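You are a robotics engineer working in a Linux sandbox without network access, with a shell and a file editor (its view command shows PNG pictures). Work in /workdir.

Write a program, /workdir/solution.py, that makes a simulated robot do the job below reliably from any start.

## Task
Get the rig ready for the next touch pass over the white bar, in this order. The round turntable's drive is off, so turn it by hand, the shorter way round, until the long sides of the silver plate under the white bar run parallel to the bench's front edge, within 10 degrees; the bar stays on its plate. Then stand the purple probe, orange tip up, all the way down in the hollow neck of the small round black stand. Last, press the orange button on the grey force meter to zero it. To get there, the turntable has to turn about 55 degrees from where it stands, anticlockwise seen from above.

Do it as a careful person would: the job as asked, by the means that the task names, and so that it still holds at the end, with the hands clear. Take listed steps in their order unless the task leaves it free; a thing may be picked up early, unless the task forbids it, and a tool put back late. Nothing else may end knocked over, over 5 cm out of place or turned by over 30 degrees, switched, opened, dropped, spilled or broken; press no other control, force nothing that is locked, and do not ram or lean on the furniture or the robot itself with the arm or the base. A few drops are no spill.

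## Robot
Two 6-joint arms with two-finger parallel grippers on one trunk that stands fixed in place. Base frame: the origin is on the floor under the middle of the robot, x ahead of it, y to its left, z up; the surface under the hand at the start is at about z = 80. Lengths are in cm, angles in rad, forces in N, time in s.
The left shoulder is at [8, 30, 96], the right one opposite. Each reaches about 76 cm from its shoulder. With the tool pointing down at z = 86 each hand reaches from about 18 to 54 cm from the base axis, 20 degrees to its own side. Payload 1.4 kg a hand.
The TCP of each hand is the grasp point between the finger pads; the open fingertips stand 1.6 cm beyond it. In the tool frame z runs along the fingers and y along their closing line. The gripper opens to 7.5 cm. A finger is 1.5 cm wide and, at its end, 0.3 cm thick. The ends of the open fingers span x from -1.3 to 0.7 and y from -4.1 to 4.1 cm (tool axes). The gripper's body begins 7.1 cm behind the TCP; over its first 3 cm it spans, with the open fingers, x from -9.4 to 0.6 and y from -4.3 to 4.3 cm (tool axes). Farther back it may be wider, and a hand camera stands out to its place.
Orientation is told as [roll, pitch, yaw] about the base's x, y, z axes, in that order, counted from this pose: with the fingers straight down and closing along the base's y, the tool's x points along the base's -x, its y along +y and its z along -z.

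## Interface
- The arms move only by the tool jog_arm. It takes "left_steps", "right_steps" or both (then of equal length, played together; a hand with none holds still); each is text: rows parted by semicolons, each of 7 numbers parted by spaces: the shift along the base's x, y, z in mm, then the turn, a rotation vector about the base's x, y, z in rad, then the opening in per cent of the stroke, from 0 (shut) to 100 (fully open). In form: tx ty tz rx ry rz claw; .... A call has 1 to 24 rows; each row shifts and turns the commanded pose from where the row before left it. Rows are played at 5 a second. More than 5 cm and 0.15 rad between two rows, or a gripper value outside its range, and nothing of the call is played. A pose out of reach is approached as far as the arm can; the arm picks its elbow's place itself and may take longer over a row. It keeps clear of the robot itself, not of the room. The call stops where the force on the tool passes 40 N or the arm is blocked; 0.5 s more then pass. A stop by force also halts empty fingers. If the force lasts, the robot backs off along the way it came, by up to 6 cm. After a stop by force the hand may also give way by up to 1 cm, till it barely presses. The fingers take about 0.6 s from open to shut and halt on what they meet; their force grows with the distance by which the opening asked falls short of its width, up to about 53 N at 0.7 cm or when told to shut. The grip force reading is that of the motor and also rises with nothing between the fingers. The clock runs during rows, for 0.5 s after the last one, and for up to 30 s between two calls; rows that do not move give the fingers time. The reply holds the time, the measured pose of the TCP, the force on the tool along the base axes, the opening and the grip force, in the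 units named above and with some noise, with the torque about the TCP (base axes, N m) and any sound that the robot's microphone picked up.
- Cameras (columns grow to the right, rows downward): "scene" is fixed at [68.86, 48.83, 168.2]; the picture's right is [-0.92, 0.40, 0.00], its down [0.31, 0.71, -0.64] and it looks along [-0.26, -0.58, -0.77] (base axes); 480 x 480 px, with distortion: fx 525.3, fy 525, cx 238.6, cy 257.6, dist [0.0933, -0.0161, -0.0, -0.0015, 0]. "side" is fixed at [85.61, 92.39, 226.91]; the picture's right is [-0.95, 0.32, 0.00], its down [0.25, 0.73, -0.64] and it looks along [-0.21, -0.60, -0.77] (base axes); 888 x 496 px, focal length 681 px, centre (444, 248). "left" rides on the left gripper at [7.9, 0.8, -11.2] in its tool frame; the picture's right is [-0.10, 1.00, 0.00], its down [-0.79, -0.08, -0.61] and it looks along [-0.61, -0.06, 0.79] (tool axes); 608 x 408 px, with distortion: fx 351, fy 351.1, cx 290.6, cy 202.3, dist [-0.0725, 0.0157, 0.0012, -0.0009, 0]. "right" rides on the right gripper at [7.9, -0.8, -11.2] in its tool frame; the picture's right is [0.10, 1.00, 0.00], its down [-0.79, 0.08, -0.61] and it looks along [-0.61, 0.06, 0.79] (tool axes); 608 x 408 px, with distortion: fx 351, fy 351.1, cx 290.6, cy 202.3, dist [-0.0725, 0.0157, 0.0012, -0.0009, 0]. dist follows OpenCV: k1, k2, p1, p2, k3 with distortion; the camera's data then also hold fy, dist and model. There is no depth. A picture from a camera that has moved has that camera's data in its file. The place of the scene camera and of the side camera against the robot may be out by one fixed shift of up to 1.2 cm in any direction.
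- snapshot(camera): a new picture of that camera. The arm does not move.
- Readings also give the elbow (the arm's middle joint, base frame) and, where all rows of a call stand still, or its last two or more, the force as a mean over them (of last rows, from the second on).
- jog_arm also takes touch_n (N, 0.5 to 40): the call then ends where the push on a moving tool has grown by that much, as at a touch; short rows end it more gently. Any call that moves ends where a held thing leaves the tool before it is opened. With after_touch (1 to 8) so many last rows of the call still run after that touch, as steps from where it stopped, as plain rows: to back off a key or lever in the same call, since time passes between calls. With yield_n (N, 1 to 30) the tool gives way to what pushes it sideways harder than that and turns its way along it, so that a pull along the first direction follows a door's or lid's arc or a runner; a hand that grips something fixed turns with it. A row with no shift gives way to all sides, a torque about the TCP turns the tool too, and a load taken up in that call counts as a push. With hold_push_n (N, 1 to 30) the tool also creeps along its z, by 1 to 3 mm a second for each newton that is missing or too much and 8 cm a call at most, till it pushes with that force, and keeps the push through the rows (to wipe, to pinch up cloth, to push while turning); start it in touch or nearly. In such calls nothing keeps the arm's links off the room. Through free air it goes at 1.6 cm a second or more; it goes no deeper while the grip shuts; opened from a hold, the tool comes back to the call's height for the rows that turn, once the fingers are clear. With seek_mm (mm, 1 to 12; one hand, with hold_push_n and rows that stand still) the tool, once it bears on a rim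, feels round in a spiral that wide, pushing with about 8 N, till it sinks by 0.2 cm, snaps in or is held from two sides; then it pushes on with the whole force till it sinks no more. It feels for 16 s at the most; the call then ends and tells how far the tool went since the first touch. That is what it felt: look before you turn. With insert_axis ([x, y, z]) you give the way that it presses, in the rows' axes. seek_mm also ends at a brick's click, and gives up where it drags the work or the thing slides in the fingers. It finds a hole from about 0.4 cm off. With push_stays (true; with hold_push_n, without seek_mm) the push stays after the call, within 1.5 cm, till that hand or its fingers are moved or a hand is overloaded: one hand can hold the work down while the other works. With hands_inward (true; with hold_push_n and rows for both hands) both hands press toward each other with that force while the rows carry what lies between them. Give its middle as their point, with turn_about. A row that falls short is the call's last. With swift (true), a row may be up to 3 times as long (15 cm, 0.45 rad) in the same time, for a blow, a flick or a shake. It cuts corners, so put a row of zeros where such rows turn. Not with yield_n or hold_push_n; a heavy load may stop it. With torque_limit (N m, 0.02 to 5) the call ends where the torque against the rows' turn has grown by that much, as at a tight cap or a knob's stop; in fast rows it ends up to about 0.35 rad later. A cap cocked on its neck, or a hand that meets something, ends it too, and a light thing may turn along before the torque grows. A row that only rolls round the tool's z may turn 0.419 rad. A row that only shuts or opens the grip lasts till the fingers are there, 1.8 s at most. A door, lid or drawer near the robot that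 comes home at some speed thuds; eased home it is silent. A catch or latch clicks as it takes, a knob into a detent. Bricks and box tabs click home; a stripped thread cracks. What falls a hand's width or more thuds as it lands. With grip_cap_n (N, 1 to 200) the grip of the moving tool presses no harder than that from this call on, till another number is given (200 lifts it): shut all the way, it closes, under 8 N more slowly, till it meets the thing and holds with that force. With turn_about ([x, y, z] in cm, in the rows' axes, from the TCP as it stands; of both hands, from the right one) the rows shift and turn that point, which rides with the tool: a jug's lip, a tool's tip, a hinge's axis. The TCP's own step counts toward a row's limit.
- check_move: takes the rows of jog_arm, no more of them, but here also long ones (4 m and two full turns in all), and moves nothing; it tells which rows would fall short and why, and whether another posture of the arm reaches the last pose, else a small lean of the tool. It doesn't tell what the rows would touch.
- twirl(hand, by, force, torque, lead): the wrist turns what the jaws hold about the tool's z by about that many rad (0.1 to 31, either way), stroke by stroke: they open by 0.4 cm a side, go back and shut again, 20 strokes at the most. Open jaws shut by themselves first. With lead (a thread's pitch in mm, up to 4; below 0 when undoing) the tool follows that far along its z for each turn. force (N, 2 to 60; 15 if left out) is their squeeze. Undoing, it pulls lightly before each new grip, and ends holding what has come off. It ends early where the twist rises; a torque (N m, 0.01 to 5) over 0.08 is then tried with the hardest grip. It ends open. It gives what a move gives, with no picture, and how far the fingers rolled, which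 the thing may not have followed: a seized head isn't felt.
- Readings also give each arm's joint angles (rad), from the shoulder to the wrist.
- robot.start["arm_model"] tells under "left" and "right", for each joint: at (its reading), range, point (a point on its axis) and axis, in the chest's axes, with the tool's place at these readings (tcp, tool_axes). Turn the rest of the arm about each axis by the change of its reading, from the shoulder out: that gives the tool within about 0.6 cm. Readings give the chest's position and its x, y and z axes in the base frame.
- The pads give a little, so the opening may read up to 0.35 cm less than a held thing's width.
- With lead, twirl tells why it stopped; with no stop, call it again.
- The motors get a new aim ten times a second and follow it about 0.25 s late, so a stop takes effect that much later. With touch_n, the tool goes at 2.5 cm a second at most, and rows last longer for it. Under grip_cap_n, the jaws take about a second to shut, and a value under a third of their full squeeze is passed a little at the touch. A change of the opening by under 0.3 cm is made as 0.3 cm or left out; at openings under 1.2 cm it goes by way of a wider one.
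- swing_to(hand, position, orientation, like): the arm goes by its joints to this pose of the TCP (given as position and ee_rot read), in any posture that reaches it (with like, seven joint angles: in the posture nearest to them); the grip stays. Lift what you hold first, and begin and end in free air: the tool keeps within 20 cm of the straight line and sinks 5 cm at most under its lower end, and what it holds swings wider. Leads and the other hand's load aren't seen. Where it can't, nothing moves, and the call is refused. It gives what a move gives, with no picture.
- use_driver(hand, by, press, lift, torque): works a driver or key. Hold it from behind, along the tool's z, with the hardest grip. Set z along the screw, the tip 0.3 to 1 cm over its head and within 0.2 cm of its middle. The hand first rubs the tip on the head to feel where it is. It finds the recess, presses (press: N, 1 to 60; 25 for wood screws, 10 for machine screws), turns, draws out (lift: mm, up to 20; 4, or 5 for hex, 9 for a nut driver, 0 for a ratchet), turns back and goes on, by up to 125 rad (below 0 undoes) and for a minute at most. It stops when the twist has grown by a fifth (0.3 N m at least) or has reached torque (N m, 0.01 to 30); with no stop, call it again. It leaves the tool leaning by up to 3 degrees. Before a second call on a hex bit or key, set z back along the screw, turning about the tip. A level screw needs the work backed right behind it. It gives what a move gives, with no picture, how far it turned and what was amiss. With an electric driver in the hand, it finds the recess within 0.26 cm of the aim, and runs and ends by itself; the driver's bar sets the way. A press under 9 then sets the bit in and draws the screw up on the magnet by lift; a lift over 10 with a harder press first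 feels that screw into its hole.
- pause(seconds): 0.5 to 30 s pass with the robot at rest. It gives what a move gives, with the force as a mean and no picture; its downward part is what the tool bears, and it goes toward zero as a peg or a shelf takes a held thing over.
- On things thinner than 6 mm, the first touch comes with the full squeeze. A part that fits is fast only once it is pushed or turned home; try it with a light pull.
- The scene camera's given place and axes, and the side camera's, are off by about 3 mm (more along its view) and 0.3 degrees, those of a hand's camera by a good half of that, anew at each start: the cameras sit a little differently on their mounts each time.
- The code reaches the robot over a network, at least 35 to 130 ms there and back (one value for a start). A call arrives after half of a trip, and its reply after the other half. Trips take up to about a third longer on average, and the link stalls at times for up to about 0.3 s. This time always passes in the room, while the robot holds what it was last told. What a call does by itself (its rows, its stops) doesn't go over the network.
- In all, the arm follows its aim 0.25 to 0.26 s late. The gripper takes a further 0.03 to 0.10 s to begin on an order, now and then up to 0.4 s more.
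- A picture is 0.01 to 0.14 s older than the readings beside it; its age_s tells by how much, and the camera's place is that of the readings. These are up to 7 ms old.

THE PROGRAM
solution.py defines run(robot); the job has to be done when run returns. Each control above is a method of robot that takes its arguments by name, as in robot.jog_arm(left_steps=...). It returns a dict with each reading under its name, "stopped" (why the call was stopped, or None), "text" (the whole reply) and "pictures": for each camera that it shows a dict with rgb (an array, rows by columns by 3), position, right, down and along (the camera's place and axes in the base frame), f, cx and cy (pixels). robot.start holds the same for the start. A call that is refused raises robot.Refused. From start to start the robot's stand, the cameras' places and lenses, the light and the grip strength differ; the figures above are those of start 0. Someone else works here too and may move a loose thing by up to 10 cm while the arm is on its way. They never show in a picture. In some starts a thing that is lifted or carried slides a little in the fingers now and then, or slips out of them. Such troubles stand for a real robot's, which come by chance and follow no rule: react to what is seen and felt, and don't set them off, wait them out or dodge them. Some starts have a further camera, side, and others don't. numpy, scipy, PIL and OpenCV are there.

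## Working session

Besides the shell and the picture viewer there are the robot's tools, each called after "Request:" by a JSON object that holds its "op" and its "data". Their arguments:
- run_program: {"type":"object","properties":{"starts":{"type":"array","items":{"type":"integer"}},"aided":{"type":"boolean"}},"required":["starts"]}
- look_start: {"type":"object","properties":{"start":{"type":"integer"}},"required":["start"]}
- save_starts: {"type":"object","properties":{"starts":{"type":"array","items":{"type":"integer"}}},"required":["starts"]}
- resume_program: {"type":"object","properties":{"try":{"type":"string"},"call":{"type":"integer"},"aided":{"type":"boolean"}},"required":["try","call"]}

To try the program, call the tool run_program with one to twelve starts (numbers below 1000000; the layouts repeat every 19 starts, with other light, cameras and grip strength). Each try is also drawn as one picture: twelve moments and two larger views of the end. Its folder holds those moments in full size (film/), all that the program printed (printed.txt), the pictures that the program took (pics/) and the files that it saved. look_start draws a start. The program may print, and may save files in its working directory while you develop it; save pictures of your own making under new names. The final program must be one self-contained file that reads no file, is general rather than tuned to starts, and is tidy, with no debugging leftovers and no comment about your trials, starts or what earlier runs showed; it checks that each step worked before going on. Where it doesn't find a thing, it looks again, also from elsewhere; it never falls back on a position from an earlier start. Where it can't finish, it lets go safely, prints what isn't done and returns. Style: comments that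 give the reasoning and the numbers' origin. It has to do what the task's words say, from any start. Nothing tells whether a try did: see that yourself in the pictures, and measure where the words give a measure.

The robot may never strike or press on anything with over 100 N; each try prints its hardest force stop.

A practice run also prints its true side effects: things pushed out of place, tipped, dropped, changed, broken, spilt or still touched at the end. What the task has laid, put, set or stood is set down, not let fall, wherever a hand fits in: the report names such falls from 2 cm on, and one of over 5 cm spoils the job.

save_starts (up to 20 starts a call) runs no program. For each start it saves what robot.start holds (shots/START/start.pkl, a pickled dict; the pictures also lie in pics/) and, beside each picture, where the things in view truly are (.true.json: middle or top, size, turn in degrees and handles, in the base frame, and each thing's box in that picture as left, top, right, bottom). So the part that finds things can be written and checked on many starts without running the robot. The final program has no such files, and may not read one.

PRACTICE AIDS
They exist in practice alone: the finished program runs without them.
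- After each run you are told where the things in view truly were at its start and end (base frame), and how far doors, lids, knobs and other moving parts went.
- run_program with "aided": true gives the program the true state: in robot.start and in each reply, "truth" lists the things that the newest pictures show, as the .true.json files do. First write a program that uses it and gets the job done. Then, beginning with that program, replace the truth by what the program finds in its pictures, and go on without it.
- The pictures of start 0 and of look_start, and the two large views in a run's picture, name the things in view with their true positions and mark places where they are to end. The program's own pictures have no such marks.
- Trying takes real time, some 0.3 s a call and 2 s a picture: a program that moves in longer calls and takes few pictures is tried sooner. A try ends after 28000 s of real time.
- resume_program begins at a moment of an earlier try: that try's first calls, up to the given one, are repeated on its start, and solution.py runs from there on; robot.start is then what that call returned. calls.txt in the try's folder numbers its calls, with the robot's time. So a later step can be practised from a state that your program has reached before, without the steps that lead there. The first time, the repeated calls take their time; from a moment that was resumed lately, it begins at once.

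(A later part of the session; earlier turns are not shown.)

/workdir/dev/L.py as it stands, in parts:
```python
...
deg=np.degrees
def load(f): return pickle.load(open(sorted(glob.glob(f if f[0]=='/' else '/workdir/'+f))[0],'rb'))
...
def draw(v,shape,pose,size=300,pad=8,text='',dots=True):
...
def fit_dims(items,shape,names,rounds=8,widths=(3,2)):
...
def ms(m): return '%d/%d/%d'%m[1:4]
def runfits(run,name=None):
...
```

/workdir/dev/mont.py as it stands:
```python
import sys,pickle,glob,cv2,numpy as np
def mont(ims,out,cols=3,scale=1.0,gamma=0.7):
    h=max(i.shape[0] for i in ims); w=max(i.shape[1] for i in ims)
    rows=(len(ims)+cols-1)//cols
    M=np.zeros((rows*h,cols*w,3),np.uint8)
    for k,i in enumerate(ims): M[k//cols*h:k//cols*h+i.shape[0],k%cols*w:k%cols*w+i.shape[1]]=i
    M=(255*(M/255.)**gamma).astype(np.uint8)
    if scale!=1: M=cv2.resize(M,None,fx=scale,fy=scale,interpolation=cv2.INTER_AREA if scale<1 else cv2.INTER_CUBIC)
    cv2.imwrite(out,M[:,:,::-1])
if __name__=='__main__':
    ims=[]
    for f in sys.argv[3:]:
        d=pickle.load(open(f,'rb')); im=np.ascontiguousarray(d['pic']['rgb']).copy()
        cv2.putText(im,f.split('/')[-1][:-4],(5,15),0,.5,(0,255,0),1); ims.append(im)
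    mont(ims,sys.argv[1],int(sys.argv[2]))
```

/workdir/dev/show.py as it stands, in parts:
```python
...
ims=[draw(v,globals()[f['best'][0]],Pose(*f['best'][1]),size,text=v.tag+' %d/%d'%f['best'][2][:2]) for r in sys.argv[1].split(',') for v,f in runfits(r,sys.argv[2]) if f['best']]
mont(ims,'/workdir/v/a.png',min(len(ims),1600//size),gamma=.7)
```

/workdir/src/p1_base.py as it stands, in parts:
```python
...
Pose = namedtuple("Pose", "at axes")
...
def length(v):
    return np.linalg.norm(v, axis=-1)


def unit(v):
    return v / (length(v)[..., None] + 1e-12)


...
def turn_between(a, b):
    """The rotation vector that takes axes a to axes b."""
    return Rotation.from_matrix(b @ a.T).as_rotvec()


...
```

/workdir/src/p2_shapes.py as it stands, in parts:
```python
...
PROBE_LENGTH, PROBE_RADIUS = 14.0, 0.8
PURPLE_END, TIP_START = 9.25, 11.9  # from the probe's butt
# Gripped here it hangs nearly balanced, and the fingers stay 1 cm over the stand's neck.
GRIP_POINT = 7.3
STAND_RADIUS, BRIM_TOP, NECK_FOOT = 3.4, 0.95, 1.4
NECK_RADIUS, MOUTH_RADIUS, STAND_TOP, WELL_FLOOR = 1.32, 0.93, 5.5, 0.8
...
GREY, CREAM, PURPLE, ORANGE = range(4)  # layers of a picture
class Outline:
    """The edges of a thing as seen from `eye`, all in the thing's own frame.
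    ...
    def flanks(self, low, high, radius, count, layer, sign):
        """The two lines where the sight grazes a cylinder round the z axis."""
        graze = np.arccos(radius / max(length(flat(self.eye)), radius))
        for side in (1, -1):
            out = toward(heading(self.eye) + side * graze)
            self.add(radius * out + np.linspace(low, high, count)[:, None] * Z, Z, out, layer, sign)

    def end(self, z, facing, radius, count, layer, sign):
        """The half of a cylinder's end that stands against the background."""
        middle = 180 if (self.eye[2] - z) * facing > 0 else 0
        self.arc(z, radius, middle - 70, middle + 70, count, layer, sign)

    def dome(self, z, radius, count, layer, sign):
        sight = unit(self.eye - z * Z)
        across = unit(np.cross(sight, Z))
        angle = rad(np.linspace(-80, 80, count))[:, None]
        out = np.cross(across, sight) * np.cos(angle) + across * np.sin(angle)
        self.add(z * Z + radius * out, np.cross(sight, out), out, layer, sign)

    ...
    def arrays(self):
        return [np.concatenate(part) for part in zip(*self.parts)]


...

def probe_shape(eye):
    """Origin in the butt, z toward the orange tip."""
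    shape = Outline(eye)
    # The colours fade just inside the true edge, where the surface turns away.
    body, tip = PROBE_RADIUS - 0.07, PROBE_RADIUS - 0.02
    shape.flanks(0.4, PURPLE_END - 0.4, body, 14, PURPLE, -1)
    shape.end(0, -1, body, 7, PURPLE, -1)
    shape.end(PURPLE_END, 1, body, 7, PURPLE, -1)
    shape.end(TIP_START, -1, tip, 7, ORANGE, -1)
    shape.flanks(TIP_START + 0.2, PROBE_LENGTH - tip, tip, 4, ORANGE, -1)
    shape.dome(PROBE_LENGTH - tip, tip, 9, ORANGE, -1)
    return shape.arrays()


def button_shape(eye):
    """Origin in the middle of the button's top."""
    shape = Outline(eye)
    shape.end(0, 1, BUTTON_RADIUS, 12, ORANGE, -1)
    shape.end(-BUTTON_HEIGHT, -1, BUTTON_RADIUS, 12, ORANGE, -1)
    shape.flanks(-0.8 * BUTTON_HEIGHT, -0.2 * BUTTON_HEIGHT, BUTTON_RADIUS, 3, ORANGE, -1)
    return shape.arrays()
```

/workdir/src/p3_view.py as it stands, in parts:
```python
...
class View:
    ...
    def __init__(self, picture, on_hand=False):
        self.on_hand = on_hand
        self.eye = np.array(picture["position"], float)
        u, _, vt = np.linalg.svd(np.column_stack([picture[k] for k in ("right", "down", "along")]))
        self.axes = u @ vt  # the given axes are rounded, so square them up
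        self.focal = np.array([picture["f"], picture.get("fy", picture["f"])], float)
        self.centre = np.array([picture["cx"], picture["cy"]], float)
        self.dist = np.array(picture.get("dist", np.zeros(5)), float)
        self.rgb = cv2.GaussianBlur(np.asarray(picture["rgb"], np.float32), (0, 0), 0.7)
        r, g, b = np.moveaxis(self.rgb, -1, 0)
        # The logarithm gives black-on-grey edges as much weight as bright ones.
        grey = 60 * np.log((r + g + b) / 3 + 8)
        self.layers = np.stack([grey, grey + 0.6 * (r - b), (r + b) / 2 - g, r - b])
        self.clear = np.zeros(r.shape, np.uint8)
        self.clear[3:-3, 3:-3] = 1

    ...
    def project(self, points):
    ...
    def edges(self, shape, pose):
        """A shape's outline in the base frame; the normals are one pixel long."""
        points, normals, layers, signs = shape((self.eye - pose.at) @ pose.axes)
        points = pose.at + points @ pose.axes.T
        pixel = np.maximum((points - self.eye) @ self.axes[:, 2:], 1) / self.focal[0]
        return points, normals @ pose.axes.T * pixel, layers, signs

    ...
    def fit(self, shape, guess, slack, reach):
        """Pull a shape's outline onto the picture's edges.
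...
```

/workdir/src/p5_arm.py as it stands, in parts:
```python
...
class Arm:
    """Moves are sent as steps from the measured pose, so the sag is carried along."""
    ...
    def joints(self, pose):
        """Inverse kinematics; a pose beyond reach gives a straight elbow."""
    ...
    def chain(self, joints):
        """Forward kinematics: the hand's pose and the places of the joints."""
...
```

Request:
{"op": "run_program", "data": {"starts": [2,3], "aided": true}}

```text
start 2: the program ran to its end; ended at 83 s after 56 calls; force stops 0; side effects: probe is still touched; picture: runs/016_start2/film.png
truly, at the start (base frame, cm): turntable middle [80.2, 4.7, 90.9], turned to 35.0 degrees (shut 0.0, open 90.0); touch probe middle [43.6, 15.0, 80.8], turned -90.0 degrees; probe stand well top [50.0, -5.0, 80.8], turned -90.0 degrees; tare button middle [67.5, -26.3, 85.2], slid to -0.0 (shut 0.0, open 0.4); rubber tip middle [37.1, 15.0, 80.8], turned -90.0 degrees; log button middle [63.7, -28.5, 85.2], slid to -0.0 (shut 0.0, open 0.4); plus jog button middle [64.2, 32.3, 85.6], slid to -0.0 (shut 0.0, open 0.4); minus jog button middle [64.2, 36.3, 85.6], slid to -0.0 (shut 0.0, open 0.4); sweep button middle [64.2, 40.7, 85.6], slid to -0.0 (shut 0.0, open 0.4); unit dial middle [66.3, -35.3, 85.7], turned to -40.0 degrees (shut -40.0, open 40.0); clear button middle [67.5, -30.7, 85.2], slid to -0.0 (shut 0.0, open 0.4); meter switch middle [66.3, -21.7, 85.7], turned to 60.0 degrees (shut 0.0, open 60.0); probe stand middle [50.0, -5.0, 82.7], turned -90.0 degrees; home button middle [64.2, 44.7, 85.6], slid to -0.0 (shut 0.0, open 0.4); stop knob middle [69.3, 29.9, 87.9], slid to 0.0 (shut 0.0, open 0.8); 20 g test weight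 middle [64.0, -46.3, 81.9], turned -90.0 degrees
truly, at the end (base frame, cm): turntable middle [80.2, 4.7, 90.9], turned to 35.0 degrees (shut 0.0, open 90.0); touch probe middle [41.4, 19.4, 91.0], turned -86.0 degrees; probe stand well top [50.0, -5.0, 80.8], turned -90.0 degrees; tare button middle [67.5, -26.3, 85.2], slid to -0.0 (shut 0.0, open 0.4); rubber tip middle [35.0, 19.1, 90.4], turned -86.0 degrees; probe stand middle [50.0, -5.0, 82.7], turned -90.0 degrees; plus jog button middle [64.2, 32.3, 85.6], slid to -0.0 (shut 0.0, open 0.4); minus jog button middle [64.2, 36.3, 85.6], slid to -0.0 (shut 0.0, open 0.4); stop knob middle [69.3, 29.9, 87.9], slid to 0.0 (shut 0.0, open 0.8); sweep button middle [64.2, 40.7, 85.6], slid to -0.0 (shut 0.0, open 0.4); 20 g test weight middle [64.0, -46.3, 81.9], turned -90.0 degrees; 50 g test weight middle [64.0, -49.1, 82.2], turned -90.0 degrees; 100 g test weight middle [64.0, -52.5, 82.6], turned -90.0 degrees; unit dial middle [66.3, -35.3, 85.7], turned to -40.0 degrees (shut -40.0, open 40.0); log button middle [63.7, -28.5, 85.2], slid to -0.0 (shut 0.0, open 0.4); weight block middle [64.0, -51.9, 80.8], turned -90.0 degrees
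truly, parts that move: turntable turns from 0 (shut) to 90 (open) degrees: 35 at the start, 35 to 35 on the way, 35 at the end; tare button slides from 0 (shut) to 4 (open) mm: -0 at the start, -0 to -0 on the way, -0 at the end; log button slides from 0 (shut) to 4 (open) mm: -0 at the start, -0 to -0 on the way, -0 at the end; plus jog button slides from 0 (shut) to 4 (open) mm: -0 at the start, -0 to -0 on the way, -0 at the end; minus jog button slides from 0 (shut) to 4 (open) mm: -0 at the start, -0 to -0 on the way, -0 at the end; sweep button slides from 0 (shut) to 4 (open) mm: -0 at the start, -0 to -0 on the way, -0 at the end; unit dial turns from -40 (shut) to 40 (open) degrees: -40 at the start, -40 to -40 on the way, -40 at the end; clear button slides from 0 (shut) to 4 (open) mm: -0 at the start, -0 to -0 on the way, -0 at the end

start 3: the program ran to its end; ended at 78 s after 55 calls; force stops 0; side effects: probe is still touched; picture: runs/016_start3/film.png
truly, at the start (base frame, cm): turntable middle [75.2, 4.7, 90.9], turned to 35.0 degrees (shut 0.0, open 90.0); touch probe middle [38.6, 15.0, 80.8], turned -90.0 degrees; probe stand well top [45.0, -5.0, 80.8], turned -90.0 degrees; tare button middle [62.5, -26.3, 85.2], slid to -0.0 (shut 0.0, open 0.4); rubber tip middle [32.1, 15.0, 80.8], turned -90.0 degrees; log button middle [58.7, -28.5, 85.2], slid to -0.0 (shut 0.0, open 0.4); plus jog button middle [59.2, 32.3, 85.6], slid to -0.0 (shut 0.0, open 0.4); minus jog button middle [59.2, 36.3, 85.6], slid to -0.0 (shut 0.0, open 0.4); unit dial middle [61.3, -35.3, 85.7], turned to -40.0 degrees (shut -40.0, open 40.0); clear button middle [62.5, -30.7, 85.2], slid to -0.0 (shut 0.0, open 0.4); meter switch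 middle [61.3, -21.7, 85.7], turned to 60.0 degrees (shut 0.0, open 60.0); stop knob middle [64.3, 29.9, 87.9], slid to 0.0 (shut 0.0, open 0.8); 20 g test weight middle [59.0, -46.3, 81.9], turned -90.0 degrees; probe stand middle [45.0, -5.0, 82.7], turned -90.0 degrees; go button middle [59.2, 48.7, 85.6], slid to -0.0 (shut 0.0, open 0.4); 50 g test weight middle [59.0, -49.1, 82.2], turned -90.0 degrees
truly, at the end (base frame, cm): turntable middle [75.2, 4.7, 90.9], turned to 35.0 degrees (shut 0.0, open 90.0); touch probe middle [41.0, 20.1, 89.7], turned -89.0 degrees; probe stand well top [45.0, -5.0, 80.8], turned -90.0 degrees; tare button middle [62.5, -26.3, 85.2], slid to -0.0 (shut 0.0, open 0.4); rubber tip middle [34.6, 20.0, 89.7], turned -89.0 degrees; plus jog button middle [59.2, 32.3, 85.6], slid to -0.0 (shut 0.0, open 0.4); minus jog button middle [59.2, 36.3, 85.6], slid to -0.0 (shut 0.0, open 0.4); stop knob middle [64.3, 29.9, 87.9], slid to 0.0 (shut 0.0, open 0.8); probe stand middle [45.0, -5.0, 82.7], turned -90.0 degrees; sweep button middle [59.2, 40.7, 85.6], slid to -0.0 (shut 0.0, open 0.4); 20 g test weight middle [59.0, -46.3, 81.9], turned -90.0 degrees; 50 g test weight middle [59.0, -49.1, 82.2], turned -90.0 degrees; 100 g test weight middle [59.0, -52.5, 82.6], turned -90.0 degrees; unit dial middle [61.3, -35.3, 85.7], turned to -40.0 degrees (shut -40.0, open 40.0); weight block middle [59.0, -51.9, 80.8], turned -90.0 degrees; log button middle [58.7, -28.5, 85.2], slid to -0.0 (shut 0.0, open 0.4)
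truly, parts that move: turntable turns from 0 (shut) to 90 (open) degrees: 35 at the start, 35 to 35 on the way, 35 at the end; tare button slides from 0 (shut) to 4 (open) mm: -0 at the start, -0 to -0 on the way, -0 at the end; log button slides from 0 (shut) to 4 (open) mm: -0 at the start, -0 to -0 on the way, -0 at the end; plus jog button slides from 0 (shut) to 4 (open) mm: -0 at the start, -0 to -0 on the way, -0 at the end; minus jog button slides from 0 (shut) to 4 (open) mm: -0 at the start, -0 to -0 on the way, -0 at the end; unit dial turns from -40 (shut) to 40 (open) degrees: -40 at the start, -40 to -40 on the way, -40 at the end; clear button slides from 0 (shut) to 4 (open) mm: -0 at the start, -0 to -0 on the way, -0 at the end; meter switch turns from 0 (shut) to 60 (open) degrees: 60 at the start, 60 to 60 on the way, 60 at the end
```

```bash
cd /workdir/dev; cat > u6.py <<'E'
from L import *
from scipy.optimize import least_squares
class K: pass
arm=Arm(K(),'left')
for r in ('016_start2','016_start3'):
    D=[d for d in load('runs/%s/data.pkl'%r) if d['probe'] and d['tip']]
    held=Pose(*D[0]['held']); print(r,len(D),held.at,held.axes[:,2])
    P=[Pose(*d['pose']) for d in D]; Q=np.array([arm.joints(p) for p in P])
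    C=np.array([d['probe']['centre'] for d in D]); T=np.array([d['tip']['centre'] for d in D])
    def pred(x,q):
        p=arm.chain(q+x[:6])[0]; a=held.at+x[6:9]; z=unit(held.axes[:,2]+x[9:12]); L=length(T-C).mean()
        return p.at+p.axes@(a+6.4*z)+x[12:15], p.at+p.axes@(a+(6.4+L)*z)+x[12:15]
    def res(x): return np.r_[np.concatenate([np.r_[pred(x,q)[0]-c,pred(x,q)[1]-t] for q,c,t in zip(Q,C,T)]),x[:6]*1,x[6:9]*.5,x[9:12]*5,x[12:]*.05]
    x=least_squares(res,np.zeros(15)).x
    print('dq',deg(x[:6]),'held',x[6:12],'shift',x[12:])
    for p,q,c,t in zip(P,Q,C,T):
        a,b=pred(np.zeros(15),q); a2,b2=pred(x,q); tp=arm.chain(q+x[:6])[0]
        print(p.at.round(0),'lean %3.0f'%deg(np.arccos(-p.axes[2,2])),'raw',c-a,'res',c-a2,t-b2,'tcp err',tp.at+x[12:]-p.at,'rot',deg(turn_between(p.axes,tp.axes)).round(1))
E
python u6.py | cut -c1-165
```

```text
016_start2 19 [-6.15 -0.18  5.44] [ 0.81  0.01 -0.59]
dq [-0.03  0.03 -0.28 -7.57 -1.07 -4.73] held [-0.32  0.12 -0.05  0.01 -0.    0.01] shift [-3.3   0.76 -0.02]
[42. 16. 86.] lean  26 raw [-0.17 -1.    1.64] res [-0.06  0.02  0.14] [-0.07  0.03  0.01] tcp err [-0.47 -1.15  1.16] rot [-6.2 -6.6  3.6]
[ 37.  15. 100.] lean  35 raw [-0.43 -1.12  2.14] res [0.15 0.   0.04] [ 0.11  0.05 -0.03] tcp err [-0.92 -1.19  1.7 ] rot [-7.  -5.5  3. ]
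[ 44.  15. 100.] lean  34 raw [-0.45 -1.01  2.08] res [-0.   -0.09  0.02] [ 0.03 -0.06 -0.01] tcp err [-0.8  -0.98  1.66] rot [-6.4 -5.9  3. ]
[ 45.   5. 100.] lean  36 raw [-0.75 -1.42  2.02] res [ 0.1   0.04 -0.07] [ 0.11  0.05 -0.08] tcp err [-1.18 -1.5   1.69] rot [-7.8 -4.8  2.9]
[45.  5. 92.] lean  36 raw [-0.71 -1.31  2.09] res [0.11 0.18 0.02] [ 0.07  0.2  -0.03] tcp err [-1.16 -1.55  1.68] rot [-7.9 -4.8  3. ]
[45.  5. 92.] lean  20 raw [-0.57 -1.62  1.12] res [-0.11  0.05 -0.03] [-0.08 -0.   -0.12] tcp err [-0.88 -1.67  0.84] rot [-6.9 -5.3  3.9]
[45.  5. 99.] lean  54 raw [-1.42 -1.05  3.01] res [0.08 0.07 0.07] [0.1  0.03 0.07] tcp err [-1.72 -1.24  2.48] rot [-8.8 -4.4  1.6]
[ 55.  10. 105.] lean  46 raw [-0.94 -0.82  2.7 ] res [-0.02 -0.03  0.03] [-0.03 -0.1   0.  ] tcp err [-1.19 -0.88  2.22] rot [-7.1 -5.7  2.2]
[ 62.  10. 104.] lean  64 raw [-1.79 -0.45  3.52] res [-0.04 -0.09  0.09] [-0.08 -0.12  0.09] tcp err [-1.87 -0.5   2.92] rot [-7.1 -5.6  0.7]
[ 69.  12. 104.] lean  65 raw [-2.07 -0.25  3.38] res [-0.32 -0.04 -0.06] [-0.31 -0.06 -0.1 ] tcp err [-1.87 -0.35  2.93] rot [-6.5 -5.9  0.7]
[ 69.  12. 105.] lean  72 raw [-2.23 -0.23  3.61] res [-0.07 -0.13 -0.03] [-0.16 -0.08  0.04] tcp err [-2.21 -0.26  3.12] rot [-6.5 -5.9  0.1]
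[60. 12. 98.] lean  66 raw [-1.8  -0.09  3.61] res [0.   0.17 0.13] [0.01 0.13 0.11] tcp err [-1.91 -0.41  2.97] rot [-6.8 -5.8  0.6]
[ 50.  -5. 106.] lean  57 raw [-1.75 -1.37  2.23] res [-0.01  0.02 -0.13] [ 0.    0.   -0.19] tcp err [-1.89 -1.59  1.98] rot [-10.3  -4.6   1.6]
[50. -5. 97.] lean  54 raw [-1.6  -1.52  2.24] res [-0.01 -0.02  0.02] [-0.06 -0.01 -0.03] tcp err [-1.76 -1.69  1.85] rot [-10.2  -4.7   1.8]
[45. -0. 98.] lean  56 raw [-1.3  -1.5   0.88] res [ 0.22  0.09 -0.04] [0.2  0.14 0.  ] tcp err [-1.56 -1.86  0.72] rot [-10.2  -5.9   2.2]
[45.  0. 96.] lean  54 raw [-1.59 -1.08  2.92] res [ 0.05 -0.04 -0.05] [-0.01 -0.04 -0.01] tcp err [-1.88 -1.04  2.49] rot [-7.5 -3.1  1.6]
[40. 20. 97.] lean  20 raw [-0.28 -1.31  1.07] res [ 0.04 -0.06  0.05] [ 0.02 -0.1   0.02] tcp err [-0.76 -1.05  0.69] rot [-5.9 -6.5  3.9]
[40. 20. 97.] lean  19 raw [ 0.14 -0.39  1.42] res [-0.01 -0.23  0.03] [-0.02 -0.16  0.02] tcp err [-0.01 -0.43  1.32] rot [-4.5 -7.4  3.9]
[40. 20. 90.] lean  34 raw [-0.21 -0.65  1.94] res [-0.    0.09 -0.  ] [0.05 0.11 0.  ] tcp err [-0.51 -0.9   1.57] rot [-6.2 -6.9  3.1]
016_start3 19 [-5.76 -0.07  5.29] [ 0.8   0.   -0.59]
dq [-0.57  0.14 -0.27 -0.98  1.36 -0.45] held [-0.01  0.05 -0.25  0.01  0.    0.01] shift [-0.63 -0.06 -0.03]
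[37. 16. 87.] lean  32 raw [-0.22 -0.25  0.46] res [0.03 0.   0.04] [ 0.02 -0.   -0.06] tcp err [-0.15 -0.31  0.23] rot [ 0.2 -1.6  0.5]
[ 37.  15. 100.] lean  35 raw [-0.3  -0.17  0.42] res [-0.03 -0.    0.01] [-0.08 -0.03  0.01] tcp err [-0.19 -0.27  0.25] rot [ 0.2 -1.4  0.6]
[ 45.  15. 101.] lean  36 raw [-0.36 -0.23  0.43] res [-0.07 -0.05  0.03] [-0.04 -0.    0.04] tcp err [-0.2  -0.29  0.23] rot [ 0.4 -1.4  0.6]
[ 45.   5. 100.] lean  35 raw [-0.34 -0.26  0.38] res [ 0.04  0.05 -0.03] [ 0.02  0.07 -0.03] tcp err [-0.29 -0.41  0.24] rot [ 0.  -1.5  0.6]
[45.  5. 93.] lean  35 raw [-0.28 -0.26  0.45] res [0.08 0.07 0.04] [0.11 0.1  0.  ] tcp err [-0.28 -0.43  0.23] rot [ 0.  -1.5  0.6]
[45.  5. 92.] lean  20 raw [-0.29 -0.4   0.24] res [-0.   -0.06 -0.04] [ 0.04 -0.07 -0.04] tcp err [-0.24 -0.43  0.09] rot [ 0.3 -1.6  0.3]
[45.  5. 99.] lean  54 raw [-0.41 -0.12  0.53] res [0.1  0.14 0.02] [0.11 0.14 0.05] tcp err [-0.38 -0.38  0.38] rot [-0.3 -1.3  0.8]
[ 55.  10. 104.] lean  46 raw [-0.53 -0.32  0.49] res [-0.1  -0.06  0.06] [-0.09 -0.08  0.04] tcp err [-0.31 -0.37  0.29] rot [ 0.1 -1.3  0.7]
[ 62.  10. 104.] lean  65 raw [-0.63 -0.37  0.52] res [-0.08 -0.11  0.05] [-0.06 -0.07 -0.  ] tcp err [-0.4  -0.38  0.39] rot [-0.2 -1.1  0.9]
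[ 69.  12. 104.] lean  65 raw [-0.57 -0.31  0.47] res [-0.02 -0.02  0.02] [-0.02 -0.1   0.09] tcp err [-0.4  -0.42  0.36] rot [-0.1 -1.1  0.9]
[ 69.  12. 106.] lean  73 raw [-0.66 -0.33  0.46] res [-0.05 -0.06 -0.  ] [-0.05 -0.07 -0.06] tcp err [-0.45 -0.41  0.4 ] rot [-0.3 -1.   0.9]
[60. 12. 98.] lean  66 raw [-0.52  0.03  0.52] res [-0.    0.26  0.05] [ 0.05  0.17 -0.02] tcp err [-0.36 -0.35  0.39] rot [-0.2 -1.1  0.9]
[ 50.  -5. 106.] lean  56 raw [-0.7  -0.42  0.43] res [ 0.05 -0.02 -0.07] [-0.02 -0.05 -0.03] tcp err [-0.57 -0.46  0.38] rot [-0.6 -1.4  0.7]
[50. -5. 97.] lean  55 raw [-0.76 -0.55  0.47] res [-0.05 -0.12 -0.04] [-0.04 -0.06 -0.1 ] tcp err [-0.54 -0.49  0.38] rot [-0.5 -1.5  0.6]
[45. -0. 98.] lean  55 raw [-0.49 -0.57  0.36] res [ 0.12  0.04 -0.08] [ 0.13  0.08 -0.07] tcp err [-0.44 -0.56  0.32] rot [-0.3 -1.9  0. ]
[45.  0. 96.] lean  54 raw [-0.4  -0.33  0.32] res [-0.   -0.09 -0.08] [-0.05 -0.01 -0.04] tcp err [-0.35 -0.41  0.29] rot [-0.2 -1.1  0.8]
[40. 20. 97.] lean  19 raw [-0.12 -0.22  0.44] res [ 0.05 -0.03  0.04] [-0.02 -0.07  0.03] tcp err [-0.16 -0.26  0.19] rot [ 0.6 -1.5  0.3]
[40. 20. 97.] lean  19 raw [-0.2  -0.17  0.29] res [-0.02 -0.05 -0.  ] [-0.07 -0.06  0.02] tcp err [-0.09 -0.14  0.1 ] rot [ 0.9 -1.4  0.3]
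[40. 20. 90.] lean  34 raw [-0.29 -0.03  0.51] res [-0.04  0.11  0.1 ] [0.06 0.09 0.03] tcp err [-0.13 -0.22  0.24] rot [ 0.5 -1.4  0.5]
```

```bash
cd /workdir
cd dev; cat > u7.py <<'E'
from L import *
items=[(v,f) for r in ('012','013_start1','013_start9','016_start2','016_start3') for v,f in runfits(r,'held_probe,lying_probe') if f['best']]
def layer(v,kind):
    r,g,b=np.moveaxis(v.rgb,-1,0)
    if kind=='lin': return (r+b)/2-g
    k,c=kind; return k*np.log(((r+b)/2+c)/(g+c))
for kind in ['lin',(60,8),(80,15),(100,30),(120,20)]:
    out=[]
    for v,f in items:
        v.layers[PURPLE]=layer(v,kind)
        m=v.fit(probe_shape,Pose(*f['best'][1]),[1,1,1,.1,.1,.1],.2); out.append(m.hits)
    print(kind,np.mean(out).round(1),out)
print([f['name'][5]+v.tag[-4:-3] for v,f in items])
ims=[]
for v,f in items:
    if 'held' in f['name'] and len(ims)<18:
        P=v.project(v.edges(probe_shape,Pose(*f['best'][1]))[0]); c=P.mean(0).astype(int)
        a=np.clip(layer(v,(80,15))*4+60,0,255).astype(np.uint8); x0=max(c[0]-110,0);y0=max(c[1]-90,0)
        ims.append(np.dstack([a[y0:y0+220,x0:x0+220]]*3))
mont(ims,'/workdir/v/a.png',6)
E
python u7.py; python -c "
import json; d=json.load(open('/workdir/start0/pics/000_left.json')); print(d)"
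```

```text
lin 46.9 [np.int64(36), np.int64(58), np.int64(52), np.int64(37), np.int64(42), np.int64(38), np.int64(42), np.int64(51), np.int64(61), np.int64(58), np.int64(45), np.int64(41), np.int64(41), np.int64(43), np.int64(44), np.int64(59), np.int64(59), np.int64(45), np.int64(37), np.int64(38), np.int64(39), np.int64(37), np.int64(59), np.int64(57), np.int64(45), np.int64(36), np.int64(61), np.int64(58), np.int64(41)]
(60, 8) 52.2 [np.int64(58), np.int64(58), np.int64(53), np.int64(35), np.int64(53), np.int64(50), np.int64(49), np.int64(63), np.int64(60), np.int64(57), np.int64(44), np.int64(50), np.int64(47), np.int64(47), np.int64(61), np.int64(61), np.int64(55), np.int64(42), np.int64(52), np.int64(46), np.int64(49), np.int64(54), np.int64(60), np.int64(55), np.int64(43), np.int64(56), np.int64(60), np.int64(57), np.int64(39)]
(80, 15) 53.2 [np.int64(57), np.int64(58), np.int64(55), np.int64(35), np.int64(56), np.int64(52), np.int64(51), np.int64(64), np.int64(60), np.int64(57), np.int64(45), np.int64(55), np.int64(47), np.int64(48), np.int64(61), np.int64(61), np.int64(55), np.int64(46), np.int64(55), np.int64(50), np.int64(50), np.int64(53), np.int64(60), np.int64(56), np.int64(46), np.int64(54), np.int64(60), np.int64(55), np.int64(42)]
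(100, 30) 53.9 [np.int64(57), np.int64(60), np.int64(57), np.int64(35), np.int64(57), np.int64(51), np.int64(53), np.int64(64), np.int64(61), np.int64(56), np.int64(44), np.int64(55), np.int64(52), np.int64(50), np.int64(62), np.int64(61), np.int64(57), np.int64(44), np.int64(53), np.int64(51), np.int64(52), np.int64(52), np.int64(60), np.int64(57), np.int64(48), np.int64(53), np.int64(61), np.int64(58), np.int64(43)]
(120, 20) 54.6 [np.int64(57), np.int64(60), np.int64(56), np.int64(35), np.int64(57), np.int64(57), np.int64(54), np.int64(64), np.int64(60), np.int64(56), np.int64(46), np.int64(55), np.int64(51), np.int64(50), np.int64(61), np.int64(61), np.int64(56), np.int64(51), np.int64(56), np.int64(54), np.int64(51), np.int64(53), np.int64(60), np.int64(56), np.int64(49), np.int64(53), np.int64(60), np.int64(57), np.int64(47)]
['lc', 'li', 'li', 'hi', 'hi', 'hi', 'hi', 'lc', 'll', 'll', 'hl', 'hl', 'hl', 'hl', 'ls', 'll', 'll', 'hl', 'hl', 'hl', 'hl', 'lc', 'll', 'll', 'hl', 'lc', 'll', 'll', 'hl']
{'position': [31.96, 31.02, 99.7], 'right': [0.0972, 0.9953, 0.007], 'down': [0.7804, -0.0806, 0.62], 'along': [0.6176, -0.0547, -0.7846], 'f': 351.0, 'cx': 290.6, 'cy': 202.3, 'fy': 351.1, 'dist': [-0.0725, 0.0157, 0.0012, -0.0009, 0], 'model': 'radial', 'age_s': 0.025}
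```

View /workdir/v/a.png

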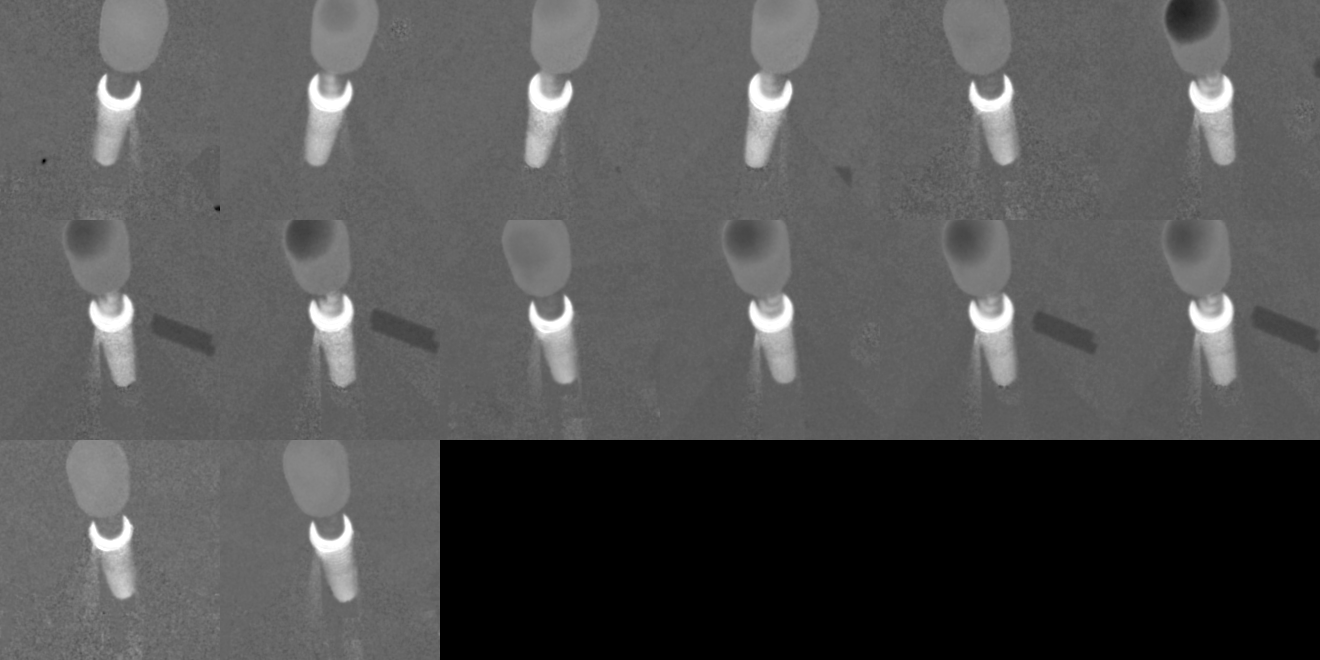

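```bash
cd /workdir; cp -r src dev/src_v1; python - <<'E'
import re
def sub(f,a,b):
    s=open(f).read(); assert s.count(a)==1,(f,a,s.count(a)); open(f,'w').write(s.replace(a,b))
sub('src/p3_view.py','''        # The logarithm gives black-on-grey edges as much weight as bright ones.
        grey = 60 * np.log((r + g + b) / 3 + 8)
        self.layers = np.stack([grey, grey + 0.6 * (r - b), (r + b) / 2 - g, r - b])
''','''        # Logarithms give edges in the shade as much weight as bright ones.
        grey = 60 * np.log((r + g + b) / 3 + 8)
        purple = 120 * np.log(((r + b) / 2 + 20) / (g + 20))
        self.layers = np.stack([grey, grey + 0.6 * (r - b), purple, r - b])
''')
sub('src/p2_shapes.py',open('src/p2_shapes.py').read().split('def probe_shape')[1].split('def button_shape')[0],'''(eye, sunk=0):
    """Origin in the butt, z toward the orange tip; the first `sunk` cm are hidden."""
    shape = Outline(eye)
    shape.flanks(sunk + 0.4, PURPLE_END - 0.3, BODY_RADIUS, 14, PURPLE, -1)
    if not sunk:
        shape.end(0, -1, BODY_RADIUS, 9, PURPLE, -1)
    shape.end(TIP_START, -1, TIP_RADIUS, 7, ORANGE, -1)
    shape.flanks(TIP_START + 0.2, PROBE_LENGTH - TIP_RADIUS, TIP_RADIUS, 4, ORANGE, -1)
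    shape.dome(PROBE_LENGTH - TIP_RADIUS, TIP_RADIUS, 9, ORANGE, -1)
    return shape.arrays()


def seated_probe_shape(eye):
    return probe_shape(eye, sunk=STAND_TOP - WELL_FLOOR)


''')
sub('src/p2_shapes.py','PURPLE_END, TIP_START = 9.25, 11.9  # from the probe\'s butt\n','PURPLE_END, TIP_START = 9.25, 11.9  # from the probe\'s butt\nBODY_RADIUS, TIP_RADIUS = 0.76, 0.78  # as they look: colours fade just inside the true edge\n')
E
cd dev; cat > u8.py <<'E'
from L import *
items=[[v,Pose(*f['best'][1]),[1,1,1,.1,.1,.1]] for r in ('012','013_start1','013_start9','016_start2','016_start3') for v,f in runfits(r,'held_probe,lying_probe') if f['best'] and v.on_hand and '066_right' not in v.tag]
ly=[i for i in items if i[1].at[2]<84]; he=[i for i in items if i[1].at[2]>=84]
for its in (ly,he,items):
    fit_dims(its,probe_shape,[('BODY_RADIUS',None),('TIP_RADIUS',None),('TIP_START',None)],5); print([ms(i[4]) for i in its])
mont([draw(i[0],probe_shape,i[3],260,text=i[0].tag) for i in items[:18]],'/workdir/v/a.png',6,gamma=.7)
E
python u8.py
```

```text
[('BODY_RADIUS', None, 0.71), ('TIP_RADIUS', None, 0.77), ('TIP_START', None, 11.95)]
['60/61/61', '56/61/61', '61/61/61', '57/61/61', '60/61/61', '59/61/61', '60/61/61', '57/61/61', '61/61/61', '55/61/61']
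[('BODY_RADIUS', None, 0.67), ('TIP_RADIUS', None, 0.72), ('TIP_START', None, 12.02)]
['57/61/61', '54/61/61', '55/61/61', '50/61/61', '58/61/61', '56/61/61', '54/61/61', '51/61/61', '55/61/61', '54/61/61', '56/61/61', '48/61/61', '47/61/61']
[('BODY_RADIUS', None, 0.68), ('TIP_RADIUS', None, 0.73), ('TIP_START', None, 12.01)]
['60/61/61', '56/61/61', '55/61/61', '54/61/61', '56/61/61', '61/61/61', '57/61/61', '50/61/61', '58/61/61', '55/61/61', '50/61/61', '60/61/61', '58/61/61', '51/61/61', '55/61/61', '56/61/61', '55/61/61', '60/61/61', '55/61/61', '49/61/61', '61/61/61', '57/61/61', '47/61/61']
```

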